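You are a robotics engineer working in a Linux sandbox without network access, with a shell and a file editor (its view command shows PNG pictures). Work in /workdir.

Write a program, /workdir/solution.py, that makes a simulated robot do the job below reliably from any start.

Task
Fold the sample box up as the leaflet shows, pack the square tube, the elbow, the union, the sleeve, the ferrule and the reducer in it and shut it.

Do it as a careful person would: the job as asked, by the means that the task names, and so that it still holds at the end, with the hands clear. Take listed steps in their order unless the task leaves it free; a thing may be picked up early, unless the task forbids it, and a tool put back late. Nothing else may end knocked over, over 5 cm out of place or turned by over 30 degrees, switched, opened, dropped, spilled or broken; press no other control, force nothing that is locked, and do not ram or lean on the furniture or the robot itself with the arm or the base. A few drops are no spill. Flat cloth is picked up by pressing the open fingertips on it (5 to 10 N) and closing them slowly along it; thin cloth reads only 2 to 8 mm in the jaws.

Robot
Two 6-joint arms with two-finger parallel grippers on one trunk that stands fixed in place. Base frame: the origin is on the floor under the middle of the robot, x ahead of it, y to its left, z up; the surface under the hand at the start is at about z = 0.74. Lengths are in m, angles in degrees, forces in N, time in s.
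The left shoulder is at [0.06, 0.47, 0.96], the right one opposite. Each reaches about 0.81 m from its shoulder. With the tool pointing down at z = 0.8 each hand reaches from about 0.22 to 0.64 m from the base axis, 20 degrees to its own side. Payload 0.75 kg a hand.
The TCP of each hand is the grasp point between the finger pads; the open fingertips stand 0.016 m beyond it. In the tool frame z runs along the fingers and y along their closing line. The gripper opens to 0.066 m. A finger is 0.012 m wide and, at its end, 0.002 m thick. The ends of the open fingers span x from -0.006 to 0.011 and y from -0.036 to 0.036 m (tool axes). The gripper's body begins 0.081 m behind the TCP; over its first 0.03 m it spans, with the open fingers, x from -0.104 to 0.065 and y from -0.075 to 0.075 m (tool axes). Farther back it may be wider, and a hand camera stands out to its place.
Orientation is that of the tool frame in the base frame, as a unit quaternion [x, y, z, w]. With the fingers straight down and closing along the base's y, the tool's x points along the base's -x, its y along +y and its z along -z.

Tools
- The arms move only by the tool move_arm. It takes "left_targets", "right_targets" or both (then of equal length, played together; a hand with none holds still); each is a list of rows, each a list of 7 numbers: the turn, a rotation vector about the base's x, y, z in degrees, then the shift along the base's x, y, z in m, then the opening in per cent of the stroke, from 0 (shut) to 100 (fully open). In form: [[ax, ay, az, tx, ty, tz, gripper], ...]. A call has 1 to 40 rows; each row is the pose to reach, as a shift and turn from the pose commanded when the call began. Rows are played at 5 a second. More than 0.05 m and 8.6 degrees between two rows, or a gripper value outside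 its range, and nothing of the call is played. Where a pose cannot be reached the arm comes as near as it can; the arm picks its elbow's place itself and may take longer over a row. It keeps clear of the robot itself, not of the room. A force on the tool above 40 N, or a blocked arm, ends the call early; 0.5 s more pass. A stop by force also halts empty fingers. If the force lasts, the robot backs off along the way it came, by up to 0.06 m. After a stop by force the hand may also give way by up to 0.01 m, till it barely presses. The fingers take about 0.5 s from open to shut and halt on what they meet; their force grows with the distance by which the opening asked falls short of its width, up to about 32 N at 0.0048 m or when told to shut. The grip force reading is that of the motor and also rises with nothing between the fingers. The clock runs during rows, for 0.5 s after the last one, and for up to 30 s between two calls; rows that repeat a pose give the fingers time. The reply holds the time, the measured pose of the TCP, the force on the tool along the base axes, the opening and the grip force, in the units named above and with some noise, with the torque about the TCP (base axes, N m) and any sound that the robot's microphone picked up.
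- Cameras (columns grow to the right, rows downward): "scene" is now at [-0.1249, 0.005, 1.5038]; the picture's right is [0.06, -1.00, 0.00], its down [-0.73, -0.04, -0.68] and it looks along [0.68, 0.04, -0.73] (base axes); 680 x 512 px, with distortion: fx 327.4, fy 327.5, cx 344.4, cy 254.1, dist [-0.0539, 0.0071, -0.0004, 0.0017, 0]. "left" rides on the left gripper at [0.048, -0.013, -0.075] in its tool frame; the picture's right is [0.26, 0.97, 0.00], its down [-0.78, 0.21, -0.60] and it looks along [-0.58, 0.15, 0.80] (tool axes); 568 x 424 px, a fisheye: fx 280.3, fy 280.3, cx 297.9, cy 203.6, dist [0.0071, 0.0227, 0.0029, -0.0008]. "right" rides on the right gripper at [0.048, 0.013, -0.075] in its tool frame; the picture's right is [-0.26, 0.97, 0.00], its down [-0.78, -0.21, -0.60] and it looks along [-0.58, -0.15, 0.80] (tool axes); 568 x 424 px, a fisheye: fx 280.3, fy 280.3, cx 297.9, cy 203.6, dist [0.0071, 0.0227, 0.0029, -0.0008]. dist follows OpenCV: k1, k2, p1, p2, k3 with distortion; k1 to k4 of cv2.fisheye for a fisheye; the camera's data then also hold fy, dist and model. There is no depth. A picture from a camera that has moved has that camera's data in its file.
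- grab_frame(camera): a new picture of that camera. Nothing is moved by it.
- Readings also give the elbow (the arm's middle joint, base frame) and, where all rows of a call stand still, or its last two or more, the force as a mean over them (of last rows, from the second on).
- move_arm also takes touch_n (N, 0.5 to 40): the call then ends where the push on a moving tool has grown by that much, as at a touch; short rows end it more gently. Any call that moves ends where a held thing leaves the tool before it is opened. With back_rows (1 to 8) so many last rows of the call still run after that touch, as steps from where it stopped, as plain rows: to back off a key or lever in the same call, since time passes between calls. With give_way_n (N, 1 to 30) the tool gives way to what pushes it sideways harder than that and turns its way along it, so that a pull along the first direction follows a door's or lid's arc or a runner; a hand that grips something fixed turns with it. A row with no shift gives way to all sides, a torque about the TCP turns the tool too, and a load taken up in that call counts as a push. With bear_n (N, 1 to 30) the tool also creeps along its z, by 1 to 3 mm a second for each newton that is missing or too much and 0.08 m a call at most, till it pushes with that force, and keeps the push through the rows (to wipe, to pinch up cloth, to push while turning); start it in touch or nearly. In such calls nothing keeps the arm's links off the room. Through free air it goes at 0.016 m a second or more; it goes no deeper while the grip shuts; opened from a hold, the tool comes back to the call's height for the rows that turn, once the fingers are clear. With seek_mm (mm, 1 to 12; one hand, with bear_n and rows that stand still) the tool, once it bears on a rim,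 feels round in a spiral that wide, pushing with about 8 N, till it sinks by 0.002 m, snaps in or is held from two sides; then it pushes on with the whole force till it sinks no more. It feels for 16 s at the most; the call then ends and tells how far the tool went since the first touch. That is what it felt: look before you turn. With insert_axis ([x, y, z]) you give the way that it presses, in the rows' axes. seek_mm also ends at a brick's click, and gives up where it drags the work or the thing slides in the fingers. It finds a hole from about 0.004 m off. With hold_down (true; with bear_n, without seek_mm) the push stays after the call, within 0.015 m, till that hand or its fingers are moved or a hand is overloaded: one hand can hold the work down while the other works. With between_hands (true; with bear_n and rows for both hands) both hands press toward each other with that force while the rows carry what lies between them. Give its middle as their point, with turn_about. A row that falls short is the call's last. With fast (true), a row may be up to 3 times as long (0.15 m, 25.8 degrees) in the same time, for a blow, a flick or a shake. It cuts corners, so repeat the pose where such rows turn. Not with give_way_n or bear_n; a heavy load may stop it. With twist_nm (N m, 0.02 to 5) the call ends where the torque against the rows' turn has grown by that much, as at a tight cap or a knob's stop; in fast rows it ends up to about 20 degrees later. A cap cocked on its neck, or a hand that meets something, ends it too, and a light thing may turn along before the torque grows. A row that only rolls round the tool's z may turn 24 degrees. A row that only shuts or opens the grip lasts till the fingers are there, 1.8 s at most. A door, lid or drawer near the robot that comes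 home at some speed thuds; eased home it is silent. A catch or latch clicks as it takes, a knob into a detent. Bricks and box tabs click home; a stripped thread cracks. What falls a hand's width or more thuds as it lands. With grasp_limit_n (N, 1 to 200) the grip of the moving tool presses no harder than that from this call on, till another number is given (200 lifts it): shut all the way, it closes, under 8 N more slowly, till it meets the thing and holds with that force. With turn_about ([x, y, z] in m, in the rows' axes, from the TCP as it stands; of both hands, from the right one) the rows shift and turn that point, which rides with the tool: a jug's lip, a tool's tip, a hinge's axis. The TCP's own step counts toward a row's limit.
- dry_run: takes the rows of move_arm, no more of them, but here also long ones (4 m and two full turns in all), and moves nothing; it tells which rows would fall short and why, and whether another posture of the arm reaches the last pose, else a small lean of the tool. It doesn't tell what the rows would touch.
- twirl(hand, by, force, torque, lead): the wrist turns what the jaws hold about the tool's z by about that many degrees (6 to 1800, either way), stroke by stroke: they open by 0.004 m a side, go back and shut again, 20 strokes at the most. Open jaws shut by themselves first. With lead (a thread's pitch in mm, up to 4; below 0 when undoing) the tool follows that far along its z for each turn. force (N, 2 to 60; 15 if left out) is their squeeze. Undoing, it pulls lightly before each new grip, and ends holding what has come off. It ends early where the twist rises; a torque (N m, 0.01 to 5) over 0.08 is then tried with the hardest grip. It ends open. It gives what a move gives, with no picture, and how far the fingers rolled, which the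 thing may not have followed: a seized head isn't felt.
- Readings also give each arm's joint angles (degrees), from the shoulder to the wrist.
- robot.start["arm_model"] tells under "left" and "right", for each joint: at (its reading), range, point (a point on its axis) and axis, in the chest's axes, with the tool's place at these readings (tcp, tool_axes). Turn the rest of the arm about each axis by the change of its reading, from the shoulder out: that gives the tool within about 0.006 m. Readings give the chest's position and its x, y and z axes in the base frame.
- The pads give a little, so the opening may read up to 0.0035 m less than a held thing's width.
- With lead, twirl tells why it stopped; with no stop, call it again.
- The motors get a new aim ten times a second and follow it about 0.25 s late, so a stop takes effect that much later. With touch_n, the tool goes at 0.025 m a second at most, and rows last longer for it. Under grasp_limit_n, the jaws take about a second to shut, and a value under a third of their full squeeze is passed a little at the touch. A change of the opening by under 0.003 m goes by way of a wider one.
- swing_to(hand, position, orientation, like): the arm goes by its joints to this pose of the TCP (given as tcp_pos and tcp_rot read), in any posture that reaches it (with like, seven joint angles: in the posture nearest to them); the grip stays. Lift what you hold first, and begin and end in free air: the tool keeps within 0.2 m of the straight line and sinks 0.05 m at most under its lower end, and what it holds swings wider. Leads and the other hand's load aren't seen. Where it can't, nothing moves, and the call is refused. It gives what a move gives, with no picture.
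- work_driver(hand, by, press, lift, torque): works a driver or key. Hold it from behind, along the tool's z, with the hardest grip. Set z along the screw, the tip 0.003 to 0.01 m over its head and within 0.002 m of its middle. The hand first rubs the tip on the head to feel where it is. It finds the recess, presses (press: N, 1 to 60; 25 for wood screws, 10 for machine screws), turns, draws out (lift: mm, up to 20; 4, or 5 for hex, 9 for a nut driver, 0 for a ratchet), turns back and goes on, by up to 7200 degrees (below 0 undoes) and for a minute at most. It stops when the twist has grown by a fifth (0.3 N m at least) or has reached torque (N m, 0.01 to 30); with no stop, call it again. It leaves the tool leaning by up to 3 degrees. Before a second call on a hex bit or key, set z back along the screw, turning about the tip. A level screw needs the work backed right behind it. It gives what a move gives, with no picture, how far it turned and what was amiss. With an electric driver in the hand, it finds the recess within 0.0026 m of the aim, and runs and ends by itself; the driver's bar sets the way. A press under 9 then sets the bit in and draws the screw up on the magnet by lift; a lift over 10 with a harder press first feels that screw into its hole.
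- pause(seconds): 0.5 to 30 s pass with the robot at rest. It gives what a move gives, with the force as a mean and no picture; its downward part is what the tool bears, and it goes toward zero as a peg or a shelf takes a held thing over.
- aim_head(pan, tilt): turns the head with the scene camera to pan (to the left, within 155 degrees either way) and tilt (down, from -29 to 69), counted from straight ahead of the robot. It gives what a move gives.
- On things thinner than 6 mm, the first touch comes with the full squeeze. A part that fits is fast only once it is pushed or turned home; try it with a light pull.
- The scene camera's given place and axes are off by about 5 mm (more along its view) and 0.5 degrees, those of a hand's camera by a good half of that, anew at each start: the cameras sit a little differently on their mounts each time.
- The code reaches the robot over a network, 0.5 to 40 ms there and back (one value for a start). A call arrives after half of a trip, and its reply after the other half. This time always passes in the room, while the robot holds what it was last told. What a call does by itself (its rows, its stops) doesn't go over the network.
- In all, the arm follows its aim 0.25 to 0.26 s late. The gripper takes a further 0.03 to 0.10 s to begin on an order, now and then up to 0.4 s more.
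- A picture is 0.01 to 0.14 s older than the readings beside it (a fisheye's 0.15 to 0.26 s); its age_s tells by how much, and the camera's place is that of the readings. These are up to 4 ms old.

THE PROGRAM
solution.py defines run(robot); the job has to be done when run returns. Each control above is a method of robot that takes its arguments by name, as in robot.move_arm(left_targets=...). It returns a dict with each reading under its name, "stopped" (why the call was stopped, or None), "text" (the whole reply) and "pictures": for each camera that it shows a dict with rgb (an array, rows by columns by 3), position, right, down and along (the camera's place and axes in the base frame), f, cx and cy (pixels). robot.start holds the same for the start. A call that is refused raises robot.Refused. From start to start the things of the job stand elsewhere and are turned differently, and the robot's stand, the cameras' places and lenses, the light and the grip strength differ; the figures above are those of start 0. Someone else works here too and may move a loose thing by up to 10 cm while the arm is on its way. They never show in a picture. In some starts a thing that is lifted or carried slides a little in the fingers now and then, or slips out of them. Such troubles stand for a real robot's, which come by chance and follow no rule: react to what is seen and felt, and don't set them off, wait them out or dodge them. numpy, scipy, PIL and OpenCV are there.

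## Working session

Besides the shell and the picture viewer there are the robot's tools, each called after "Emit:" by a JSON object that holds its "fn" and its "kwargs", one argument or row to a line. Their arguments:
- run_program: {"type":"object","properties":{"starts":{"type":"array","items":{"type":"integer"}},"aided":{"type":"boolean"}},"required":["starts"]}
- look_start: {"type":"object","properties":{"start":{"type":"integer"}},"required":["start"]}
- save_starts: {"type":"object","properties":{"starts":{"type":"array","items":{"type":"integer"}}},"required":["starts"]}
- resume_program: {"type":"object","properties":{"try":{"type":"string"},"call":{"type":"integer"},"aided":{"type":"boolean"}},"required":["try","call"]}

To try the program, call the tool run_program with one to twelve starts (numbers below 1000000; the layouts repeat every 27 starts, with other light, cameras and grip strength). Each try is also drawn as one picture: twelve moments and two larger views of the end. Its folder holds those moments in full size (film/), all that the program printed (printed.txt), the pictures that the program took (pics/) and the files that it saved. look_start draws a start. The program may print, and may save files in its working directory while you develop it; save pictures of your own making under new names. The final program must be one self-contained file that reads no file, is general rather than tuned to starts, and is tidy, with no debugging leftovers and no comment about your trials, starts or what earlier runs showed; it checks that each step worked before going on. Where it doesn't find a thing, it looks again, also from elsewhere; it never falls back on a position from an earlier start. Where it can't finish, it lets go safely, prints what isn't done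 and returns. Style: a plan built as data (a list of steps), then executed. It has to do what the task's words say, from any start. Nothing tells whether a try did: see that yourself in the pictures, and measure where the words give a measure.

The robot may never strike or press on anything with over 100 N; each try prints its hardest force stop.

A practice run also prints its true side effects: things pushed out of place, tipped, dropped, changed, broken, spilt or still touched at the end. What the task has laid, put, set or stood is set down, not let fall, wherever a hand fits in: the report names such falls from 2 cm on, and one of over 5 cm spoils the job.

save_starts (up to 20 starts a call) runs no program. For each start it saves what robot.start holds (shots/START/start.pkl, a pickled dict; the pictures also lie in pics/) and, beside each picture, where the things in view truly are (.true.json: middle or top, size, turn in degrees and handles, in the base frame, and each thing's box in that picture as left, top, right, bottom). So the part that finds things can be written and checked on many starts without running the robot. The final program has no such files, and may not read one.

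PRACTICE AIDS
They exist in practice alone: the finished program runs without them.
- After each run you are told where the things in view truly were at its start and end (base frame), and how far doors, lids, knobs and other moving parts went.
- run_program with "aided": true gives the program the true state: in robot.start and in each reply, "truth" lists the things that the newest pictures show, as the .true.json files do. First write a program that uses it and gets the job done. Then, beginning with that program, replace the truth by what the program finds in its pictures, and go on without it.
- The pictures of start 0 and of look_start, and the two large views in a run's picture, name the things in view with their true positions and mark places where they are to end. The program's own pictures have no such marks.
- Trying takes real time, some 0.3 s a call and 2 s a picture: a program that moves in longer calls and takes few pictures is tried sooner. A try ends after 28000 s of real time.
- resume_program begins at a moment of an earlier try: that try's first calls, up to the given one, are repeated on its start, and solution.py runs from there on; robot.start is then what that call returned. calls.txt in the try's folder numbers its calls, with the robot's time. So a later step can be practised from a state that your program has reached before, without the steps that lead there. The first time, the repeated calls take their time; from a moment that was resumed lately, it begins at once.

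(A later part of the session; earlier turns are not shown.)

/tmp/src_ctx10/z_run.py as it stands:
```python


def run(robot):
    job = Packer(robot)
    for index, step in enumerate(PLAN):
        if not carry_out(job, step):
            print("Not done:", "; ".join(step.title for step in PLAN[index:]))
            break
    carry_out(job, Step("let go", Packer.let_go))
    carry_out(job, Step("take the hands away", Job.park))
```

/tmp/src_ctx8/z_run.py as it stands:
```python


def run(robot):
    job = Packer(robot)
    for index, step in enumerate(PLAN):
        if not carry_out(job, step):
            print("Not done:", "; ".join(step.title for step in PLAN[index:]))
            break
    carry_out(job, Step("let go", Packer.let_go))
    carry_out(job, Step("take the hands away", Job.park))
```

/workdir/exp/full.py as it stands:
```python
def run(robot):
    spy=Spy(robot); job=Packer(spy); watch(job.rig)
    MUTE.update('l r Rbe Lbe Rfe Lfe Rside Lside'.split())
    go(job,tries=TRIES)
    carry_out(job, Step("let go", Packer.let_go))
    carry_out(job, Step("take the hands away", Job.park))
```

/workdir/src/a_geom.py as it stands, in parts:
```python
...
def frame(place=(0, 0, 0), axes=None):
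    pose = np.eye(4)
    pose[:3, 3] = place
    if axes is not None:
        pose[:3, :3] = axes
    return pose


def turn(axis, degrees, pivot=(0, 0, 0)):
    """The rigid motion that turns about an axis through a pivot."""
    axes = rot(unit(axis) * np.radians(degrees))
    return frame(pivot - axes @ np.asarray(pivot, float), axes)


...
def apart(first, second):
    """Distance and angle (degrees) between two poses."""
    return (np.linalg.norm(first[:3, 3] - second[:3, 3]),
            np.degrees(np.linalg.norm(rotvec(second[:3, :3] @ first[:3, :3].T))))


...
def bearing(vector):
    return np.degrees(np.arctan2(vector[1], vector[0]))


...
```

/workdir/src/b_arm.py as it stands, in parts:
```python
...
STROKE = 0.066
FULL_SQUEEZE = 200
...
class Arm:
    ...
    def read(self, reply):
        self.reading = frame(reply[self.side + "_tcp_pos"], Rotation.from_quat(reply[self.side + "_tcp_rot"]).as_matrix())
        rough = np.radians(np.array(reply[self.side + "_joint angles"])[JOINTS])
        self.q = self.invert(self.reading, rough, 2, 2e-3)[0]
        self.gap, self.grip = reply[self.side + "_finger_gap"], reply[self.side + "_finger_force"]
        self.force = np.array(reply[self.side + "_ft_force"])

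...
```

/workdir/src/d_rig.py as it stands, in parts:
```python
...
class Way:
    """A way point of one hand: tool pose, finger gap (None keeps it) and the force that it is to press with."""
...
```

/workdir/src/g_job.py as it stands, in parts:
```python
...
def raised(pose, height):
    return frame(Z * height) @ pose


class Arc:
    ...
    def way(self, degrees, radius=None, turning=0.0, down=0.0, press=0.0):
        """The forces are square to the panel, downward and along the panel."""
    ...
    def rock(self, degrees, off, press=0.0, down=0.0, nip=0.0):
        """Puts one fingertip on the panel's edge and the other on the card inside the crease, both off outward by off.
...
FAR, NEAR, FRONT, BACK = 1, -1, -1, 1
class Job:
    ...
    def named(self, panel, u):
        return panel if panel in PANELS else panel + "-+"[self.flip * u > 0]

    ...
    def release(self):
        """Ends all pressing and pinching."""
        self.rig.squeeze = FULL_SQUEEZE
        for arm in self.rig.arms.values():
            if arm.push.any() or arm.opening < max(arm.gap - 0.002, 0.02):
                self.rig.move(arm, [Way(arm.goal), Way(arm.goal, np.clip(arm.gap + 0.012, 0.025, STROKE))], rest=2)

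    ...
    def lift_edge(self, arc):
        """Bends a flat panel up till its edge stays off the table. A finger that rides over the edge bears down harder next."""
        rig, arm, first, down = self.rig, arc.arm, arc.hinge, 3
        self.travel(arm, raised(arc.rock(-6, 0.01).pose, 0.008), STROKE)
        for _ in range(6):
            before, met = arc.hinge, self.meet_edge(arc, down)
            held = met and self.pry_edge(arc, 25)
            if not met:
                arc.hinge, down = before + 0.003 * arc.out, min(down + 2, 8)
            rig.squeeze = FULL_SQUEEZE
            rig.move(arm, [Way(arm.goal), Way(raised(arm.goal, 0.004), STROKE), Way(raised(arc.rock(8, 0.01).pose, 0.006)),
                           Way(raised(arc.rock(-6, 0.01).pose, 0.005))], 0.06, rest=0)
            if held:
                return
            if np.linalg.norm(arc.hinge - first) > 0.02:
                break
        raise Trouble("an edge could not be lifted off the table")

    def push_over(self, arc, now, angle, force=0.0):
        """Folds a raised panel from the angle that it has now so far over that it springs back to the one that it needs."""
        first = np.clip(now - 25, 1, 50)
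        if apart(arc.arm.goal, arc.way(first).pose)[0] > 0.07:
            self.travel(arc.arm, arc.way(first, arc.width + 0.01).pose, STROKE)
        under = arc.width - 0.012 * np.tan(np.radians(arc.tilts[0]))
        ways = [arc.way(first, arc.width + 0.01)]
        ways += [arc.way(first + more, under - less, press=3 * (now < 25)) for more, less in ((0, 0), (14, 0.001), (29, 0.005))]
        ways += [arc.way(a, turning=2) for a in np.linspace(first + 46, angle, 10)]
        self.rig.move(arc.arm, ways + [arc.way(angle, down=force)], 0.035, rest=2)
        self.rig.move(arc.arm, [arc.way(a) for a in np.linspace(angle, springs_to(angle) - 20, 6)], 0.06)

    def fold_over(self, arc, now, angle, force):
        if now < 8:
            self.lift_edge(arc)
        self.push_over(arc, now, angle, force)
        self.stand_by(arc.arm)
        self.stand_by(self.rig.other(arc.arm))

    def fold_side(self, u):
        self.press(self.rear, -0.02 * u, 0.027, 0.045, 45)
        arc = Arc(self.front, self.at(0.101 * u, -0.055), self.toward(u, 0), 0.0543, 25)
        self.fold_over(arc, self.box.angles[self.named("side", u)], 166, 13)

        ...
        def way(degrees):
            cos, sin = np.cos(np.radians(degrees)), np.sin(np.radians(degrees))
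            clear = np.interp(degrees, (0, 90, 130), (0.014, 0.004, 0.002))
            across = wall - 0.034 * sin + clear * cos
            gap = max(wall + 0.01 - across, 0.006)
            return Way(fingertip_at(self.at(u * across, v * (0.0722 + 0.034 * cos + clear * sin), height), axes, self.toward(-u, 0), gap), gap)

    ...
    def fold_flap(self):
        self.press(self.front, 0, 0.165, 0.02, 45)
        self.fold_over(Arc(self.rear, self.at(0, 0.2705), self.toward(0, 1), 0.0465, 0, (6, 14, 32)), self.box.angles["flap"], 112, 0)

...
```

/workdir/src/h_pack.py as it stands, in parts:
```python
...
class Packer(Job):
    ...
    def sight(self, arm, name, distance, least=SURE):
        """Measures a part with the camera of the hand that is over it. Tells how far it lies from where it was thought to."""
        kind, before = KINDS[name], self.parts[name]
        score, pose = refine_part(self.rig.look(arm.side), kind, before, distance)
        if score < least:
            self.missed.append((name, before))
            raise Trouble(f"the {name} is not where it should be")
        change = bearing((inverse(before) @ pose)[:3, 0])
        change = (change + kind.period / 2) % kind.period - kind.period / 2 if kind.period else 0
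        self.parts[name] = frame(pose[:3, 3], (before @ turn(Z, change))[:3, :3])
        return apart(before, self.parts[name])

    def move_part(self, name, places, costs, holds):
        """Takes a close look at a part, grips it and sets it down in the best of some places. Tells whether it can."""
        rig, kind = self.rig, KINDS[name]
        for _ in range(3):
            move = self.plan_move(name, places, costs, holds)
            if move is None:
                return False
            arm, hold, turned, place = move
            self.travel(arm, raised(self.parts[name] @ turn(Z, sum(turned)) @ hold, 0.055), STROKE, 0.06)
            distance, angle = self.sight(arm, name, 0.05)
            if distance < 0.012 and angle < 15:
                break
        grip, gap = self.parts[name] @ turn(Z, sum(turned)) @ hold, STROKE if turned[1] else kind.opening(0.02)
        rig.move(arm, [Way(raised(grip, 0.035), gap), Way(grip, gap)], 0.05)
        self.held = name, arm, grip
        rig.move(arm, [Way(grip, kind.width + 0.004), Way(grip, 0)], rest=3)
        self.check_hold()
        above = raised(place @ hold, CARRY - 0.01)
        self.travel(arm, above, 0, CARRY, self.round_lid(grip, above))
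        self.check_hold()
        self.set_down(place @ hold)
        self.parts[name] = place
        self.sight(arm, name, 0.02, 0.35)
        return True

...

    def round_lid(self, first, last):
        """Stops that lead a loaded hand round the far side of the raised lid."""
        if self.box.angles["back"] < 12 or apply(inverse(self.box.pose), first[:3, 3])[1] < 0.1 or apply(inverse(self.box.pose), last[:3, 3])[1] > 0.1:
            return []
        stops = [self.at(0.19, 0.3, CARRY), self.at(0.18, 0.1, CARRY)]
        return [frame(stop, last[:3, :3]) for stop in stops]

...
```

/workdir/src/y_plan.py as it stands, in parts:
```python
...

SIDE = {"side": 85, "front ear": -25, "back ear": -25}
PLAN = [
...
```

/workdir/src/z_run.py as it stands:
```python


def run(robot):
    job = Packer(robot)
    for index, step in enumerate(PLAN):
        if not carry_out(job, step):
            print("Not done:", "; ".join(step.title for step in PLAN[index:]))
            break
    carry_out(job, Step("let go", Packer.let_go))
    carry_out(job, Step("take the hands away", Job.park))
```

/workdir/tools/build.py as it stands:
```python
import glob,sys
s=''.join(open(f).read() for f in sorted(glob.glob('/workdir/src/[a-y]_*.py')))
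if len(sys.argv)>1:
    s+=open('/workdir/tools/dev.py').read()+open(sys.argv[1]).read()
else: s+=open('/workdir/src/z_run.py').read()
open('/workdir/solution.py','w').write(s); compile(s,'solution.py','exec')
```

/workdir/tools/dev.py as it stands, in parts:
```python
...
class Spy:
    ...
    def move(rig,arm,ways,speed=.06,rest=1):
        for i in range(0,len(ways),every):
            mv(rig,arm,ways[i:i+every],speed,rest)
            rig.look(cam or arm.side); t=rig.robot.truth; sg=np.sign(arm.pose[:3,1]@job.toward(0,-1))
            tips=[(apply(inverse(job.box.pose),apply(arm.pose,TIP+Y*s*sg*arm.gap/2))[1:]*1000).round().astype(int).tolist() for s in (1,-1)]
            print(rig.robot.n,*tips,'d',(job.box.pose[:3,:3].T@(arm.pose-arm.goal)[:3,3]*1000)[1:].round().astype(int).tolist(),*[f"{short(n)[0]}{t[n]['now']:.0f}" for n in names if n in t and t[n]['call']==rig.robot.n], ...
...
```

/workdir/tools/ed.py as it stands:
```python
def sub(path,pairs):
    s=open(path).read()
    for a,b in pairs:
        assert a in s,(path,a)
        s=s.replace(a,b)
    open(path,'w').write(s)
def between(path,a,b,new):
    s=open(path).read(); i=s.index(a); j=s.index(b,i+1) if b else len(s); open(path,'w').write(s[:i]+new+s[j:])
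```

```bash
cd /workdir; cat src/f_parts.py; cat tools/off.py; cat /tmp/o1.py; cat exp/s.py
```

```text
# ---------------------------------------------------------------- the parts

def ring(centre, axis, radius, corners=24, phase=0.0):
    """The corners of a regular polygon round an axis that is level or upright."""
    first = X if abs(axis[2]) > 0.9 else np.cross(Z, axis)
    angles = np.radians(phase + np.arange(corners) * 360 / corners)[:, None]
    return np.add(centre, radius * (first * np.cos(angles) + np.cross(axis, first) * np.sin(angles)))


def turned(*profile):
    """The rings of an upright round part, from pairs of height and radius."""
    return [ring(Z * height, Z, radius) for height, radius in profile]


def bent_pipe(bend, socket):
    stations = [(-45, -socket), (-45, -socket / 2), *((angle, 0) for angle in range(-45, 46, 15)), (45, socket / 2), (45, socket)]
    return [ring(bend * (Y + heading(angle - 90)) + heading(angle) * more + Z * 0.012, heading(angle), 0.0115, 16)
            for angle, more in stations]


class Grip:
    """A place to grip a part, with y along the jaws' closing line: how far the hand may lean there, by which angles
    the closing jaws may turn the part, and what speaks against it."""

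    def __init__(self, x=0.0, y=0.0, yaw=0.0, lean=45, skews=(0,), cost=0.0):
        self.pose, self.lean, self.skews, self.cost = frame((x, y, 0)) @ turn(Z, yaw), lean, skews, cost


SKEWS = (0, -15, 15, -30, 30)
# The elbow is best taken by a straight end: in its bend a finger can get wedged.
ELBOW_GRIPS = ([Grip(0.024 * end, 0.013, 90 - 45 * end + yaw, lean) for end in (-1, 1) for yaw, lean in ((180, 45), (0, 15))]
               + [Grip(yaw=yaw, skews=SKEWS, cost=25) for yaw in (0, 180)])


class Kind:
    """A kind of part. Its frame lies on the table under its middle.

    rings are cross sections that span its shape; after a turn by period it looks the same (0 if it is round).
    The jaws meet its width with the fingertips at height. Each colour of its palette is given like PLAIN's.
    It shows the colour of its mark on each of the marked sets of rings.
    """

    def __init__(self, rings, period, width, height, palette, mark=None, marked=(), grips=None):
        self.rings, self.period, self.width, self.height, self.palette = rings, period, width, height, palette
        self.points, self.mark, self.marked = np.vstack(rings), mark or palette[0], marked
        self.grips = grips or [Grip(skews=SKEWS if period else (0,))]

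    def pieces(self, pose):
        """The part as convex pieces, each given by its corners."""
        return [apply(pose, np.vstack(pair)) for pair in zip(self.rings, self.rings[1:])]

    def opening(self, spare):
        return min(self.width + spare, STROKE)

    def yaws(self, step):
        return np.arange(0, self.period or 1, step)


def square(x):
    return ring((x, 0, 0.01), X, 0.0141, 4, 45)


# Colours against the table's: log red/green, log green/blue, log brightness, and how far each may stray.
PLAIN = [((0, 0, -0.08), (0.05, 0.06, 0.22)), ((0.18, 0.23, -0.15), (0.05, 0.06, 0.4))]
SURE = 0.62
BORE = ((0.03, 0.05, -2.3), (0.2, 0.25, 0.8))
KINDS = {
    "square tube": Kind([square(x) for x in np.linspace(-0.04, 0.04, 17)], 180, 0.02, 0.005,
                        [((0.85, 0.05, -0.7), (0.38, 0.14, 0.7)), ((0, -0.03, 0.25), (0.06, 0.06, 0.3)), ((0, -0.04, -0.6), (0.06, 0.06, 0.35))],
                        None, [np.vstack([square(x), square(x * 0.88)]) for x in (-0.04, 0.04)]),
    "elbow": Kind(bent_pipe(0.027, 0.017), 360, 0.024, 0.004, [((0.5, 0.38, -0.55), (0.14, 0.14, 0.6))], grips=ELBOW_GRIPS),
    "union": Kind([ring((x, 0, 0.015), X, *((0.0173, 6) if abs(x) < 0.0075 else (0.0105, 16)))
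                   for x in (-0.022, -0.015, -0.008, -0.007, 0, 0.007, 0.008, 0.015, 0.022)], 180, 0.034, 0.006,
                  [((0.02, 0.21, -0.5), (0.05, 0.08, 0.6)), ((0, 0.05, 0.45), (0.05, 0.08, 0.2))]),
    "sleeve": Kind(turned((0, 0.0165), (0.01, 0.0165), (0.02, 0.0165)), 0, 0.033, 0.005,
                   [((0.18, 0.45, -0.75), (0.07, 0.15, 0.4)), ((0.1, 0.25, -1.8), (0.1, 0.15, 0.6))]),
    "ferrule": Kind(turned((0, 0.0252), (0.003, 0.0252), (0.0075, 0.0127), (0.0215, 0.0127)), 0, 0.0254, 0.01,
                    [((0, -0.03, -0.6), (0.05, 0.06, 0.3))], BORE, turned((0.0215, 0.008))),
    "reducer": Kind(turned((0, 0.0212), (0.006, 0.0212), (0.015, 0.0173), (0.024, 0.0134), (0.03, 0.0134)), 0, 0.042, 0.002,
                    [((0, -0.03, -1.4), (0.06, 0.09, 0.3)), ((0, 0, -2.3), (0.15, 0.2, 0.7))]),
}


def find_table(picture):
    """The corners of the table's top as far as the arms work on it: the near right one and the far left one."""
    def edge(first, way, length, beside, otherwise):
        steps = np.arange(0, length, 0.004)
        places = np.array([*first, TABLE]) + steps[:, None] * way + np.linspace(-1, 1, 61)[:, None, None] * beside
        light = picture.sample(picture.light, picture.project(places))
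        drops = np.flatnonzero(np.median(light[:, :-2] - light[:, 2:], 0) > 0.12)
        return np.abs(first @ way[:2] + steps[drops[0] + 1]) if len(drops) else otherwise

    return np.array([(edge((0.36, 0), -X, 0.16, 0.5 * Y, 0.22), -edge((0.45, -0.45), -Y, 0.33, 0.12 * X, 0.6)),
                     (0.8, edge((0.45, 0.45), Y, 0.33, 0.12 * X, 0.6))])


class TopView:
    """A square of a picture laid out as seen from above, with its colours taken against those of the table."""

    def __init__(self, picture, centre, half, cell, height=0.01):
        self.eye, self.cell, self.level = picture.pose[:3, 3], cell, TABLE + height
        steps = np.arange(-int(half / cell), int(half / cell) + 1) * cell
        self.places = np.stack(np.broadcast_arrays(centre[0] + steps[:, None], centre[1] + steps, self.level), -1)
        pixels = picture.project(self.places)
        self.colours = np.stack([picture.sample(layer, pixels) for layer in picture.colours], -1).astype(np.float32)
        light, shown = self.colours[..., 2], picture.sample(picture.hidden, pixels, 1.0) < 0.5
        ground = np.where(shown, light, np.median(light[shown]) if shown.any() else 0).astype(np.float32)
        light -= cv2.resize(median_filter(cv2.resize(ground, None, fx=cell / 0.01, fy=cell / 0.01), 13), light.shape)
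        self.edges = edge_field(self.colours * np.float32([2, 2, 1]), 0.05)

    def likeness(self, palette):
        return np.max([np.exp(-0.5 * (((self.colours - colour) / stray) ** 2).sum(-1)) for colour, stray in palette], 0)

    def template(self, kind, pose):
        """The part's area less its surroundings, its marks and the edges that it shows."""
        reach = int(0.058 / self.cell)

        def shadow(pieces):
            mask = np.zeros((2 * reach + 1,) * 2, np.uint8)
            for piece in pieces:
                sight = piece - self.eye
                spots = (self.eye + sight * ((self.level - self.eye[2]) / sight[:, 2:]) - pose[:3, 3]) / self.cell + reach
                cv2.fillConvexPoly(mask, cv2.convexHull(np.round(spots[:, 1::-1] * 16).astype(np.int32)), 1, shift=4)
            return gaussian_filter(mask.astype(np.float32), 0.8)

        area = shadow(kind.pieces(pose))
        rim = gaussian_filter(area, 0.005 / self.cell) * (1 - area)
        marks = shadow([apply(pose, piece) for piece in kind.marked]) if kind.marked else area
        edges = edge_field(area[..., None], 0.3) + (0 if kind.period else edge_field(shadow([apply(pose, kind.rings[-1])])[..., None], 0.3))
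        return np.dstack([0.8 * area / area.sum() - 0.6 * rim / rim.sum(), 0.4 * (len(kind.marked) or 1) * (marks / marks.sum() - rim / rim.sum()),
                          0.6 * edges / np.linalg.norm(edges, axis=2).sum()])

    def match(self, kind, yaws, allowed):
        """The score and pose of the best fit of a part, among these turns and the allowed places."""
        image = np.dstack([self.likeness(kind.palette) - self.likeness(PLAIN), self.likeness([kind.mark]), self.edges]).astype(np.float32)
        middle, best = self.places[len(image) // 2, len(image) // 2] * (1, 1, 0) + Z * TABLE, (-np.inf, None)
        for yaw in yaws:
            template = self.template(kind, frame(middle) @ turn(Z, yaw)).astype(np.float32)
            scores = cv2.matchTemplate(cv2.copyMakeBorder(image, *[len(template) // 2] * 4, cv2.BORDER_REPLICATE), template, cv2.TM_CCORR)
            scores = np.where(allowed, scores, -9)
            spot = np.unravel_index(scores.argmax(), scores.shape)
            if scores[spot] > best[0]:
                best = (scores[spot], frame([*self.places[spot][:2], TABLE]) @ turn(Z, yaw))
        return best

    def within(self, place, distance):
        return np.linalg.norm(self.places[..., :2] - place[:2], axis=2) < distance


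def edge_field(image, soft):
    """Strength (up to 1) and doubled direction of the edges in an image of several layers."""
    down, right = np.gradient(image, axis=(0, 1))
    return np.stack([(down * down - right * right).sum(-1), 2 * (down * right).sum(-1)], -1) / (
        (down * down + right * right).sum(-1, keepdims=True) + soft ** 2)


def refine_part(picture, kind, pose, distance):
    """Fits a part closely within some distance of a pose. Gives the score and the pose."""
    fine = 0.0008 if picture.fisheye else 0.0015
    for cell, span, yaws in ((0.002, distance, kind.yaws(15)), (fine, 0.008, np.linspace(-12, 12, 9) if kind.period else [0])):
        view = TopView(picture, pose[:3, 3], span + 0.07, cell)
        score, pose = view.match(kind, np.add(yaws, bearing(pose[:3, 0])), view.within(pose[:3, 3], span))
    return score, pose


def search_table(picture, names, table):
    """Looks for parts all over the table. Gives what it sees as score, pose and name."""
    sights = []
    for view in (TopView(picture, (0.5, y), 0.4, 0.003) for y in (-0.36, 0.36)):
        for name in names:
            allowed = ((view.places[..., :2] > table[0] + 0.008) & (view.places[..., :2] < table[1] - 0.008)).all(2)
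            for _ in range(2):
                score, pose = view.match(KINDS[name], KINDS[name].yaws(30), allowed)
                allowed = allowed & ~view.within(pose[:3, 3], 0.04)
                if score > 0.25:
                    sights.append((*refine_part(picture, KINDS[name], pose, 0.012), name))
    return sights


def best_sights(sights, known=()):
    """The pose of each part that was seen for sure, no two of them in one place."""
    found = dict(known)
    for score, pose, name in sorted(sights, key=lambda sight: -sight[0]):
        if score > SURE and name not in found and all(apart(pose, other)[0] > 0.028 for other in found.values()):
            found[name] = pose
    return found


class Ground:
    """For a few levels over the table, maps of the distance to the nearest thing that is higher than that."""

    LEVELS, CELL, LOW = np.array([0.003, 0.01, 0.018, 0.026, 0.034]), 0.002, np.array([0.0, -0.8])

    def __init__(self, pieces):
        heights = np.zeros((500, 800), np.float32)
        for piece in sorted(pieces, key=lambda piece: piece[:, 2].max()):
            outline = cv2.convexHull(np.round((piece[:, :2] - self.LOW)[:, ::-1] / self.CELL * 16).astype(np.int32))
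            cv2.fillConvexPoly(heights, outline, float(piece[:, 2].max() - TABLE), shift=4)
        self.maps = np.array([cv2.distanceTransform(np.uint8(heights <= level), cv2.DIST_L2, 5) for level in self.LEVELS])

    def room(self, points):
        """How far each set of points keeps from all that stands here. Points above the box's walls are free."""
        cells = np.clip(np.round((points[..., :2] - self.LOW) / self.CELL).astype(int), 0, np.array(self.maps.shape[1:]) - 1)
        height = points[..., 2] - TABLE
        level = np.maximum(np.searchsorted(self.LEVELS, height - 0.002) - 1, 0)
        return np.where(height < 0.058, self.maps[level, cells[..., 0], cells[..., 1]] * self.CELL, 1).min(-1)
# offline harness: ideal arms, no pictures
exec(open('/workdir/tools/lib.py').read())
from scipy.spatial import cKDTree
def load(path):
    def back(o):
        if isinstance(o, tuple) and len(o) == 3 and isinstance(o[0], str) and o[0] == '__obj__':
            x = object.__new__(globals()[o[1]]); x.__dict__.update({k: back(v) for k, v in o[2].items()}); return x
        if isinstance(o, dict): return {k: back(v) for k, v in o.items()}
        if isinstance(o, list): return [back(v) for v in o]
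        return o
    o=back(pickle.load(open(path,'rb'))[0])
    for k, v in o.__dict__.items():
        if isinstance(v, tuple) and len(v) == 2 and isinstance(v[0], str) and v[0] == '__arm__': o.__dict__[k] = o.rig.arms[v[1]]
    return o
def dense(box,names=None):
    out={}
    for n,P in box.frames().items():
        if names and not any(n.startswith(k) for k in names): continue
        o=PANELS[n][3][:,:2]; g=np.array(np.meshgrid(np.arange(o[:,0].min(),o[:,0].max()+.002,.004),np.arange(o[:,1].min(),o[:,1].max()+.002,.004))).reshape(2,-1).T
        s=np.roll(o,-1,0)-o; inw=np.column_stack([-s[:,1],s[:,0]]); g=g[(g@inw.T>=(o*inw).sum(1)-1e-6).all(1)]
        out[n]=apply(P,np.column_stack([g,0*g[:,0]]))
    return out
def segdist(p,a,b):
    t=np.clip((p-a)@(b-a)/((b-a)@(b-a)),0,1); return np.linalg.norm(p-a-t[:,None]*(b-a),axis=1).min()
def hand_dense(gap):
    f=[(x, side * (gap / 2 + y), TIP[2] - back) for back in np.arange(0, 0.057, 0.004) for side in (-1, 1)
               for y in np.linspace(0, 0.002 + 0.43 * back,3) for x in np.linspace(-0.002 - 0.35 * back, 0.008 + 0.34 * back, 4)]
    return np.array(f)
def clearance(job,arm,q,gap,D):
    P=arm.true_pose(q); _,_,pts=arm.chain(q+arm.offsets); res={}
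    blocks=hand_blocks(gap)[:5]; F=apply(P,hand_dense(gap))
    for n,(p,tree) in D.items():
        local=apply(inverse(P),p)[:,None]
        d=np.linalg.norm(np.maximum(np.maximum(blocks[:,0]-local,local-blocks[:,1]),0),axis=2).min(0)
        for i in range(5): res[n,'b%d'%i]=d[i]
        res[n,'fing']=tree.query(F)[0].min()
        res[n,'fore']=segdist(p,pts[2],pts[4])-.035
    return res
TRACKS=[]
def ideal(job):
    def play(rig,tracks,rest=1):
        if len(tracks) == 1 and any(not arm.lost and rig.room(arm, rows[1:] or rows) <= 0 for arm, rows in tracks.items()): raise Trouble("the hands would meet")
        for arm,rows in tracks.items():
            TRACKS.append((arm,[(arm.q,arm.opening,0)]+rows,sys._getframe(1).f_code.co_name,job.held and job.held[0]))
            arm.q,arm.opening,arm.push=rows[-1]; arm.gap=max(arm.opening,KINDS[job.held[0]].width if job.held else 0); arm.goal=arm.true_pose(arm.q)
    Rig.play=play
    Packer.sight=lambda *a: (0,0)
def check(job,limit=.012,names=('lid','wing','flap','back'),verbose=False):
    D={n:(p,cKDTree(p)) for n,p in dense(job.box,names).items() if 'ear' not in n}; worst=1
    for arm,rows,who,held in TRACKS:
        best=(1,)
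        for i,(a,b) in enumerate(zip(rows,rows[1:])):
            for s in (.5,1):
                r=clearance(job,arm,a[0]+s*(b[0]-a[0]),max(b[1],KINDS[held].width if held else 0),D); k=min(r,key=r.get)
                best=min(best,(r[k],k,i,len(rows)))
                if verbose and s==1: print('    ',i,arm.true_pose(b[0])[:3,3].round(3),k,round(r[k]*1000))
        if best[0]<limit: print('   ',arm.side,who,held,round(best[0]*1000),*best[1:])
        worst=min(worst,best[0])
    TRACKS.clear(); return worst
exec(open('/workdir/tools/off.py').read())
job=load('runs/089_start24/s17_508.pkl'); ideal(job)
print({n:round(a) for n,a in job.box.angles.items()})
for n in ('elbow','union'):
    try: job.pack(n)
    except Trouble as t: print(t)
    print(n); 
    if n=='union': T=TRACKS[:1]
    check(job,.03)
TRACKS[:]=T; check(job,verbose=True)
def run(robot):
    spy=Spy(robot); job=Packer(spy); watch(job.rig)
    go(job,0,3)
    x=job.box.pose[0,3]
    V=min(((.317,(2,0)),(.408,(5,0)),(.433,(0,145)),(.386,(0,166))),key=lambda v:abs(v[0]-x))[1]
    print('variant',V)
    def show(tag):
        for c in ('scene','left','right'): job.rig.look(c)
        print(f"{spy.t:.0f} {tag}",*[f"{short(n)} {t['now']:.1f}" for n,t in spy.truth.items() if 'now' in t and t['call']>spy.n-3 and abs(t['now'])>5])
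    def push_over(self,arc,now,angle,force=0.0):
        first = np.clip(now - 25, 1, 50)
        under = arc.width - 0.012 * np.tan(np.radians(arc.tilts[0]))
        ways = [arc.way(first, arc.width + 0.01)]
        ways += [arc.way(first + more, under - less, press=3 * (now < 25)) for more, less in ((0, 0), (14, 0.001), (29, 0.005))]
        ways += [arc.way(a, turning=2) for a in np.linspace(first + 46, angle, 10)]
        self.rig.move(arc.arm, ways + [arc.way(angle, down=force)], 0.035, rest=2+5*V[0])
        show('down')
        if V[1]:
            self.rig.move(arc.arm, [arc.way(a) for a in np.linspace(angle, 80, 5)], 0.06)
            self.rig.move(arc.arm, [arc.way(a, turning=2) for a in np.linspace(90, V[1], 6)]+[arc.way(V[1], down=force*(V[1]>160))], 0.05)
            show('again')
        self.rig.move(arc.arm, [arc.way(a) for a in np.linspace(V[1] or angle, springs_to(angle) - 20, 6)], 0.06)
        show('up')
    Job.push_over=push_over
    go(job,3,5,tries=2)
    show('end')
```

```bash
cd /workdir; grep -h -B1 -A1 "force\|stopped" runs/089_start*/log.txt | cut -c1-330 | head -70
```

```text
6 156 [156 0.91 Rfe 91/90]
  [160 move_arm] stopped in row 21 (right hand): the held thing left the tool
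  [161 swing_to] stopped (right hand): the held thing left the tool
7 168 [168 0.90 Lbe 94]
--
10 212 [212 0.91 top 70/76]
  [235 move_arm] stopped in row 2 (right hand): the force on the tool passed its limit at 40 N 
11 235 [217 0.85 Rside 84/84 Lside 81/81 Lfe 92/90 Lbe 95/97]
--
12 300 [278 0.86 Lside 90/89] L [300 0.90 Lwing 92/92]
  [363 move_arm] stopped in row 2 (left hand): the force on the tool passed its limit at 40 N 
13 363 [306 0.88] [312 0.87] [318 0.87] [324 0.87] [330 0.87] [336 0.87] [342 0.87] [348 0.85] L
--
10 242 [242 0.88 top 79/85]
  [263 move_arm] stopped in row 1 (left hand): the force on the tool passed its limit at 40 N 
11 263 [247 0.82 Rside 84/83 Lside 80/80 Lfe 93/92 Lbe 90/90]
--
1 29 <29 squ 0.79 e7 elb 1.03 e8 uni 1.26 e4 sle 1.13 e7 fer 1.10 e5 red 1.52 e6>
  [43 move_arm] stopped in row 14 (left hand): the held thing left the tool
2 45 (31 fer 1.13 d1 e4) g24 g24 (38 fer 1.12 d1 e4) (40 squ 0.82 d5 e5) g19 g0
--
10 224 [224 0.90 top 79/85]
  [242 move_arm] stopped in row 3 (left hand): the held thing left the tool
  [252 move_arm] heard: click, click
--
12 285 [263 0.85 Lside 90/89] L [285 0.89 Lwing 92/91]
  [312 move_arm] stopped in row 2 (left hand): the force on the tool passed its limit at 40 N 
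13 312 [291 0.86] [297 0.84] L
--
10 226 [226 0.87 top 82/85]
  [251 move_arm] stopped in row 1 (right hand): the force on the tool passed its limit at 40 N 
11 251 [231 0.80 Rside 84/83 Lside 80/80 Lfe 93/90 Lbe 90/90]
  [252 move_arm] stopped in row 6 (left hand): the force on the tool passed its limit at 40 N 
11 252 
  [253 move_arm] stopped in row 6 (left hand): the arm was blocked
11 253 
--
12 314 [292 0.82] L [314 0.90 Lwing 92]
  [353 move_arm] stopped in row 2 (left hand): the force on the tool passed its limit at 40 N 
13 353 [320 0.89 Lwing 92/92] [326 0.87] [332 0.88] [338 0.88] L
--
10 212 [212 0.88 top 79/85]
  [237 move_arm] stopped in row 1 (right hand): the force on the tool passed its limit at 40 N 
11 237 [217 0.82 Rside 85/84 Lside 79/79 Lfe 92/90 Lbe 93/92]
  [238 move_arm] stopped in row 7 (left hand): the arm was blocked
11 238 
  [239 move_arm] stopped in row 6 (left hand): the arm was blocked
11 239 
--
13 373 [319 0.82] [325 0.82] [331 0.82] [337 0.82] [343 0.82] [349 0.83] [355 0.83] [361 0.81] [367 0.81] [373 0.81]
  [408 move_arm] stopped in row 2 (right hand): the force on the tool passed its limit at 40 N 
13 408 [379 0.90 Lwing 3/0] [385 0.82] L L
--
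22 571 (564 red 1.53 d1 e1) g41 g41 (571 red 0.77 d2 e0)
  [580 move_arm] stopped in row 10 (left hand): the force on the tool passed its limit at 45 N 
23 580 
```

```bash
cd /workdir; for d in runs/089_start*; do if grep -q "row 2 .*force" $d/log.txt; then n=$(grep "row 2 .*force" $d/log.txt | tail -1 | sed 's/.*\[\([0-9]*\) .*/\1/'); echo $d $n; awk -v n=$n '$1>n-7 && $1<=n' $d/feel.txt; grep -A0 "^$n\b" $d/calls.txt | cut -c1-200; fi; done; ls runs/089_start11 | head -50
```

```text
runs/089_start11 363
357 o -1.4 miss -1.4 -0.2 tip [142.3 239.2  -2. ] g66 [-18. -12.  10.]
358 o -0.3 miss -0.3 -0.3 tip [142.  239.3  -2.1] g66 [-16. -10.   9.]
359 z -1.1 miss -0.6 -1.1 tip [141.4 239.5   2. ] g66 [-16. -10.  17.]
360 z -0.1 miss -1.0 -0.1 tip [141.  239.5   1.8] g66 [-16.  -7.  21.]
361 z -0.7 miss -0.9 -0.7 tip [139.7 239.3   8.7] g65 [-18.  -8.  20.]
362 z -0.3 miss -0.5 -0.3 tip [137.4 239.3  15.6] g65 [-19.  -7.  22.]
363 625.0 s move_arm
runs/089_start17 312
306 o -1.5 miss -1.5 0.1 tip [142.3 239.7  -1.9] g66 [-16. -10.  12.]
307 o -0.5 miss -0.5 0.0 tip [141.8 239.7  -1.9] g66 [-16. -12.  11.]
308 z -0.3 miss 0.1 -0.3 tip [142.  239.7   2.5] g66 [-15. -10.  16.]
309 z -0.2 miss -0.5 -0.2 tip [141.4 239.8   2.4] g66 [-14.  -7.  21.]
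310 z -0.2 miss -0.2 -0.2 tip [140.1 239.6   9.7] g65 [-16.  -7.  18.]
311 z -0.3 miss 0.0 -0.3 tip [137.8 240.   16.7] g64 [-20. -10.  21.]
312 566.0 s move_arm
runs/089_start22 353
347 o -2.8 miss -2.8 0.3 tip [140.9 239.2  -2. ] g66 [-14. -10.   8.]
348 o -0.3 miss -0.3 0.3 tip [140.6 239.1  -2. ] g66 [-16. -10.   8.]
349 z -0.4 miss 0.2 -0.4 tip [140.8 238.7   2.2] g66 [-15.  -8.  17.]
350 z 0.1 miss -0.2 0.1 tip [140.4 238.9   2.3] g66 [-14.  -4.  20.]
351 z -1.0 miss -0.2 -1.0 tip [139.  239.1   8.8] g65 [-18.  -9.  19.]
352 z 0.0 miss 0.1 0.0 tip [136.6 239.1  16.1] g64 [-20.  -8.  22.]
353 642.5 s move_arm
runs/089_start24 408
402 o -1.9 miss -1.9 -0.3 tip [-138.   240.    -2.4] g66 [-16.  10.  11.]
403 o -0.1 miss -0.1 -0.2 tip [-137.9  239.9   -2.4] g66 [-16.  11.  10.]
404 z -1.1 miss 0.0 -1.1 tip [-137.9  240.4    1.6] g66 [-14.  10.  15.]
405 z -0.2 miss -0.5 -0.2 tip [-137.4  240.4    1.4] g66 [-16.   8.  23.]
406 z -0.4 miss -0.4 -0.4 tip [-136.   240.8    8.6] g65 [-20.  11.  21.]
407 z -0.2 miss 0.1 -0.2 tip [-133.8  240.8   15.7] g64 [-22.  11.  24.]
408 696.2 s move_arm
calls.txt
feel.txt
film
film.png
log.txt
part031.pkl
part038.pkl
part040.pkl
part047.pkl
part456.pkl
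part464.pkl
part475.pkl
part486.pkl
pics
printed.txt
s0_27.pkl
s10_212.pkl
s11_272.pkl
s12_300.pkl
s13_392.pkl
s14_420.pkl
s15_452.pkl
s16_454.pkl
s1_29.pkl
s2_47.pkl
s3_88.pkl
s4_129.pkl
s5_146.pkl
s6_156.pkl
s7_168.pkl
s8_178.pkl
s9_202.pkl
solution.py
view053.pkl
view059.pkl
view088.pkl
view094.pkl
view100.pkl
view129.pkl
view135.pkl
view146.pkl
view156.pkl
view168.pkl
view178.pkl
view191.pkl
view202.pkl
view212.pkl
view217.pkl
view243.pkl
view248.pkl
```

```bash
cd /workdir; grep -l " g0\b\| g[0-7] " runs/0[789]*/log.txt; grep -h " g0\b\| g[0-7] " -A1 runs/0[789]*/log.txt | cut -c1-300; cat src/a_geom.py | sed -n 1,80p; sed -n 48,70p src/f_track.py
```

```text
runs/089_start14/log.txt
2 45 (31 fer 1.13 d1 e4) g24 g24 (38 fer 1.12 d1 e4) (40 squ 0.82 d5 e5) g19 g0
2 61 [50 0.94] <52 squ 0.94 e4 tilt180 elb 1.14 e8 uni 1.35 e4 sle 1.24 e7 fer 1.30 e4 red 1.60 e6> (54 uni 1.45 d1 e4) g34 g34 (61 uni 1.52 d1 e6)
import re
from functools import cached_property
from itertools import combinations, product

import cv2
import numpy as np
from scipy.ndimage import gaussian_filter, map_coordinates, median_filter
from scipy.optimize import least_squares
from scipy.spatial.distance import cdist
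from scipy.spatial.transform import Rotation

TABLE = 0.74
CARD = 0.0016
X, Y, Z = np.eye(3)


class Trouble(Exception):
    """A step that could not be done."""


class Halted(Trouble):
    """A move that ended early."""


# ---------------------------------------------------------------- geometry

def unit(v):
    v = np.asarray(v, float)
    return v / (np.linalg.norm(v, axis=-1, keepdims=True) + 1e-12)


def rot(vector):
    """Rotation matrix of a rotation vector in radians."""
    return cv2.Rodrigues(np.asarray(vector, float))[0]


def rotvec(matrix):
    return Rotation.from_matrix(matrix).as_rotvec()


def frame(place=(0, 0, 0), axes=None):
    pose = np.eye(4)
    pose[:3, 3] = place
    if axes is not None:
        pose[:3, :3] = axes
    return pose


def turn(axis, degrees, pivot=(0, 0, 0)):
    """The rigid motion that turns about an axis through a pivot."""
    axes = rot(unit(axis) * np.radians(degrees))
    return frame(pivot - axes @ np.asarray(pivot, float), axes)


def inverse(pose):
    return frame(-pose[:3, :3].T @ pose[:3, 3], pose[:3, :3].T)


def apply(pose, points):
    return np.asarray(points, float) @ pose[:3, :3].T + pose[:3, 3]


def twist(values):
    """A small motion given as rotation vector and shift."""
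    return frame(values[3:6], rot(values[:3]))


def blend(first, second, share):
    step = rotvec(second[:3, :3] @ first[:3, :3].T)
    return frame(first[:3, 3] + share * (second[:3, 3] - first[:3, 3]), rot(step * share) @ first[:3, :3])


def apart(first, second):
    """Distance and angle (degrees) between two poses."""
    return (np.linalg.norm(first[:3, 3] - second[:3, 3]),
            np.degrees(np.linalg.norm(rotvec(second[:3, :3] @ first[:3, :3].T))))


def wrap(degrees):
    return (degrees + 180) % 360 - 180
    return total


def fit_creases(pictures, box, expected, spans):
    """Fits a box some of whose creases should have gone to new angles, but may have stayed or stopped on the way.

    Gives the box that the pictures bear out best and the share of its edges that they confirm.
    """
    old = {name: box.angles[name] for name in expected}
    guesses = [expected, old, {name: (old[name] + angle) / 2 for name, angle in expected.items()}]
    for angles in guesses[:2]:
        for name in [*expected] * min(len(expected), 2):
            angles = max((angles | {name: angle} for angle in (angles[name], *range(-30 * ("ear" in name), 121, 10))),
                         key=lambda angles: cover(pictures, box.changed(angles)) - abs(angles[name] - expected[name]) / 50)
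        guesses.append(angles)
    fits = []
    for index, angles in enumerate(guesses):
        if all(any(abs(angles[name] - earlier[name]) > 12 for name in angles) for earlier in guesses[:index]):
            fitted, confirmed = fit_box(pictures, box.changed(angles), dict.fromkeys(NAMES[1:], 2.0) | dict.fromkeys(angles, 8.0), spans)
            fits.append((cover(pictures, fitted) + 0.25 * confirmed.sum() - 0.4 * (~confirmed).sum() + 3 * (index == 0), fitted, confirmed.mean()))
    return max(fits, key=lambda fit: fit[0])[1:]
```

```bash
cd /workdir; cat > /tmp/e1.py <<'EOF'
exec(open('/workdir/tools/ed.py').read())
sub('src/g_job.py',[
('''            rig.squeeze = FULL_SQUEEZE
            rig.move(arm, [Way(arm.goal), Way(raised(arm.goal, 0.004), STROKE), Way(raised(arc.rock(8, 0.01).pose, 0.006)),
                           Way(raised(arc.rock(-6, 0.01).pose, 0.005))], 0.06, rest=0)
''','''            rig.move(arm, [Way(arm.goal), Way(raised(arm.goal, 0.004), STROKE), Way(raised(arc.rock(8, 0.01).pose, 0.006)),
                           Way(raised(arc.rock(-6, 0.01).pose, 0.005))], 0.06, rest=0)
            rig.squeeze = FULL_SQUEEZE
'''),
('''    def push_over(self, arc, now, angle, force=0.0):
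        """Folds a raised panel from the angle that it has now so far over that it springs back to the one that it needs."""''',
'''    def push_over(self, arc, now, angle, force, seconds):
        """Folds a raised panel from the angle that it has now so far over, and for so long, that it springs back to the one it needs."""'''),
('[arc.way(angle, down=force)], 0.035, rest=2)','[arc.way(angle, down=force)], 0.035, rest=2 + round(5 * seconds))'),
('def fold_over(self, arc, now, angle, force):','def fold_over(self, arc, now, angle, force=0.0, seconds=0.0):'),
('self.push_over(arc, now, angle, force)','self.push_over(arc, now, angle, force, seconds)'),
('self.named("side", u)], 166, 13)','self.named("side", u)], 166, 13, 2.4 if u == FAR else 1.6)'),
('self.box.angles["flap"], 112, 0)','self.box.angles["flap"], 112)'),
])
sub('src/y_plan.py',[('SIDE = {"side": 85, "front ear": -25, "back ear": -25}','SIDE = {"side": 88, "front ear": -30, "back ear": -30}')])
sub('src/h_pack.py',[
('raised(self.parts[name] @ turn(Z, sum(turned)) @ hold, 0.055), STROKE, 0.06)','raised(self.parts[name] @ turn(Z, sum(turned)) @ hold @ frame(-Z * 0.04), 0.025), STROKE, 0.06)'),
('        if score < least:\n','        if score + 0.15 * (apart(before, pose)[0] < 0.01) < least:\n'),
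('self.sight(arm, name, 0.02, 0.35)','self.sight(arm, name, 0.02, 0.45)'),
('self.round_lid(grip, above)','self.round_lid(arm, grip, above)'),
('def round_lid(self, first, last):','def round_lid(self, arm, first, last):'),
('        return [frame(stop, last[:3, :3]) for stop in stops]','''        return [frame(stop) @ turn(Z, bearing(stop - arm.shoulder) - bearing(last[:3, 3] - arm.shoulder)) @ frame(axes=last[:3, :3]) for stop in stops]'''),
])
EOF
python3 /tmp/e1.py; python3 tools/build.py; python3 /tmp/o1.py 2>&1 | head -60
```

```text
{'front': 87, 'top': 71, 'inner': 106, 'back': 28, 'lid': 3, 'flap': 54, 'side+': 90, 'front ear+': 83, 'back ear+': 91, 'wing+': 92, 'side-': 89, 'front ear-': 84, 'back ear-': 90, 'wing-': 92}
elbow
    left travel None 16 ('flap', 'fing') 9 17
    left move elbow 28 ('back', 'fing') 6 8
    left move elbow 27 ('back', 'fing') 1 3
union
    left travel None 17 ('wing+', 'fing') 7 17
     0 [0.379 0.043 0.837] ('back', 'fing') 83
     1 [0.399 0.063 0.837] ('back', 'fing') 70
     2 [0.418 0.085 0.836] ('wing+', 'fing') 57
     3 [0.435 0.108 0.836] ('wing+', 'fing') 42
     4 [0.451 0.131 0.854] ('wing+', 'fing') 25
     5 [0.466 0.155 0.892] ('wing+', 'fing') 23
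     6 [0.479 0.18  0.903] ('wing+', 'fing') 22
     7 [0.49  0.205 0.888] ('wing+', 'fing') 21
     8 [0.5   0.231 0.87 ] ('flap', 'fing') 27
     9 [0.509 0.257 0.831] ('flap', 'b2') 19
     10 [0.515 0.283 0.831] ('flap', 'b2') 30
     11 [0.52 0.31 0.83] ('flap', 'b2') 42
     12 [0.524 0.336 0.829] ('flap', 'b2') 63
     13 [0.526 0.362 0.829] ('flap', 'b0') 81
     14 [0.526 0.388 0.828] ('flap', 'b0') 93
     15 [0.526 0.388 0.828] ('flap', 'b0') 93
```

```bash
cd /workdir; cp -r src keep/src_093; python3 tools/build.py exp/full.py
```

```text
(no output)
```

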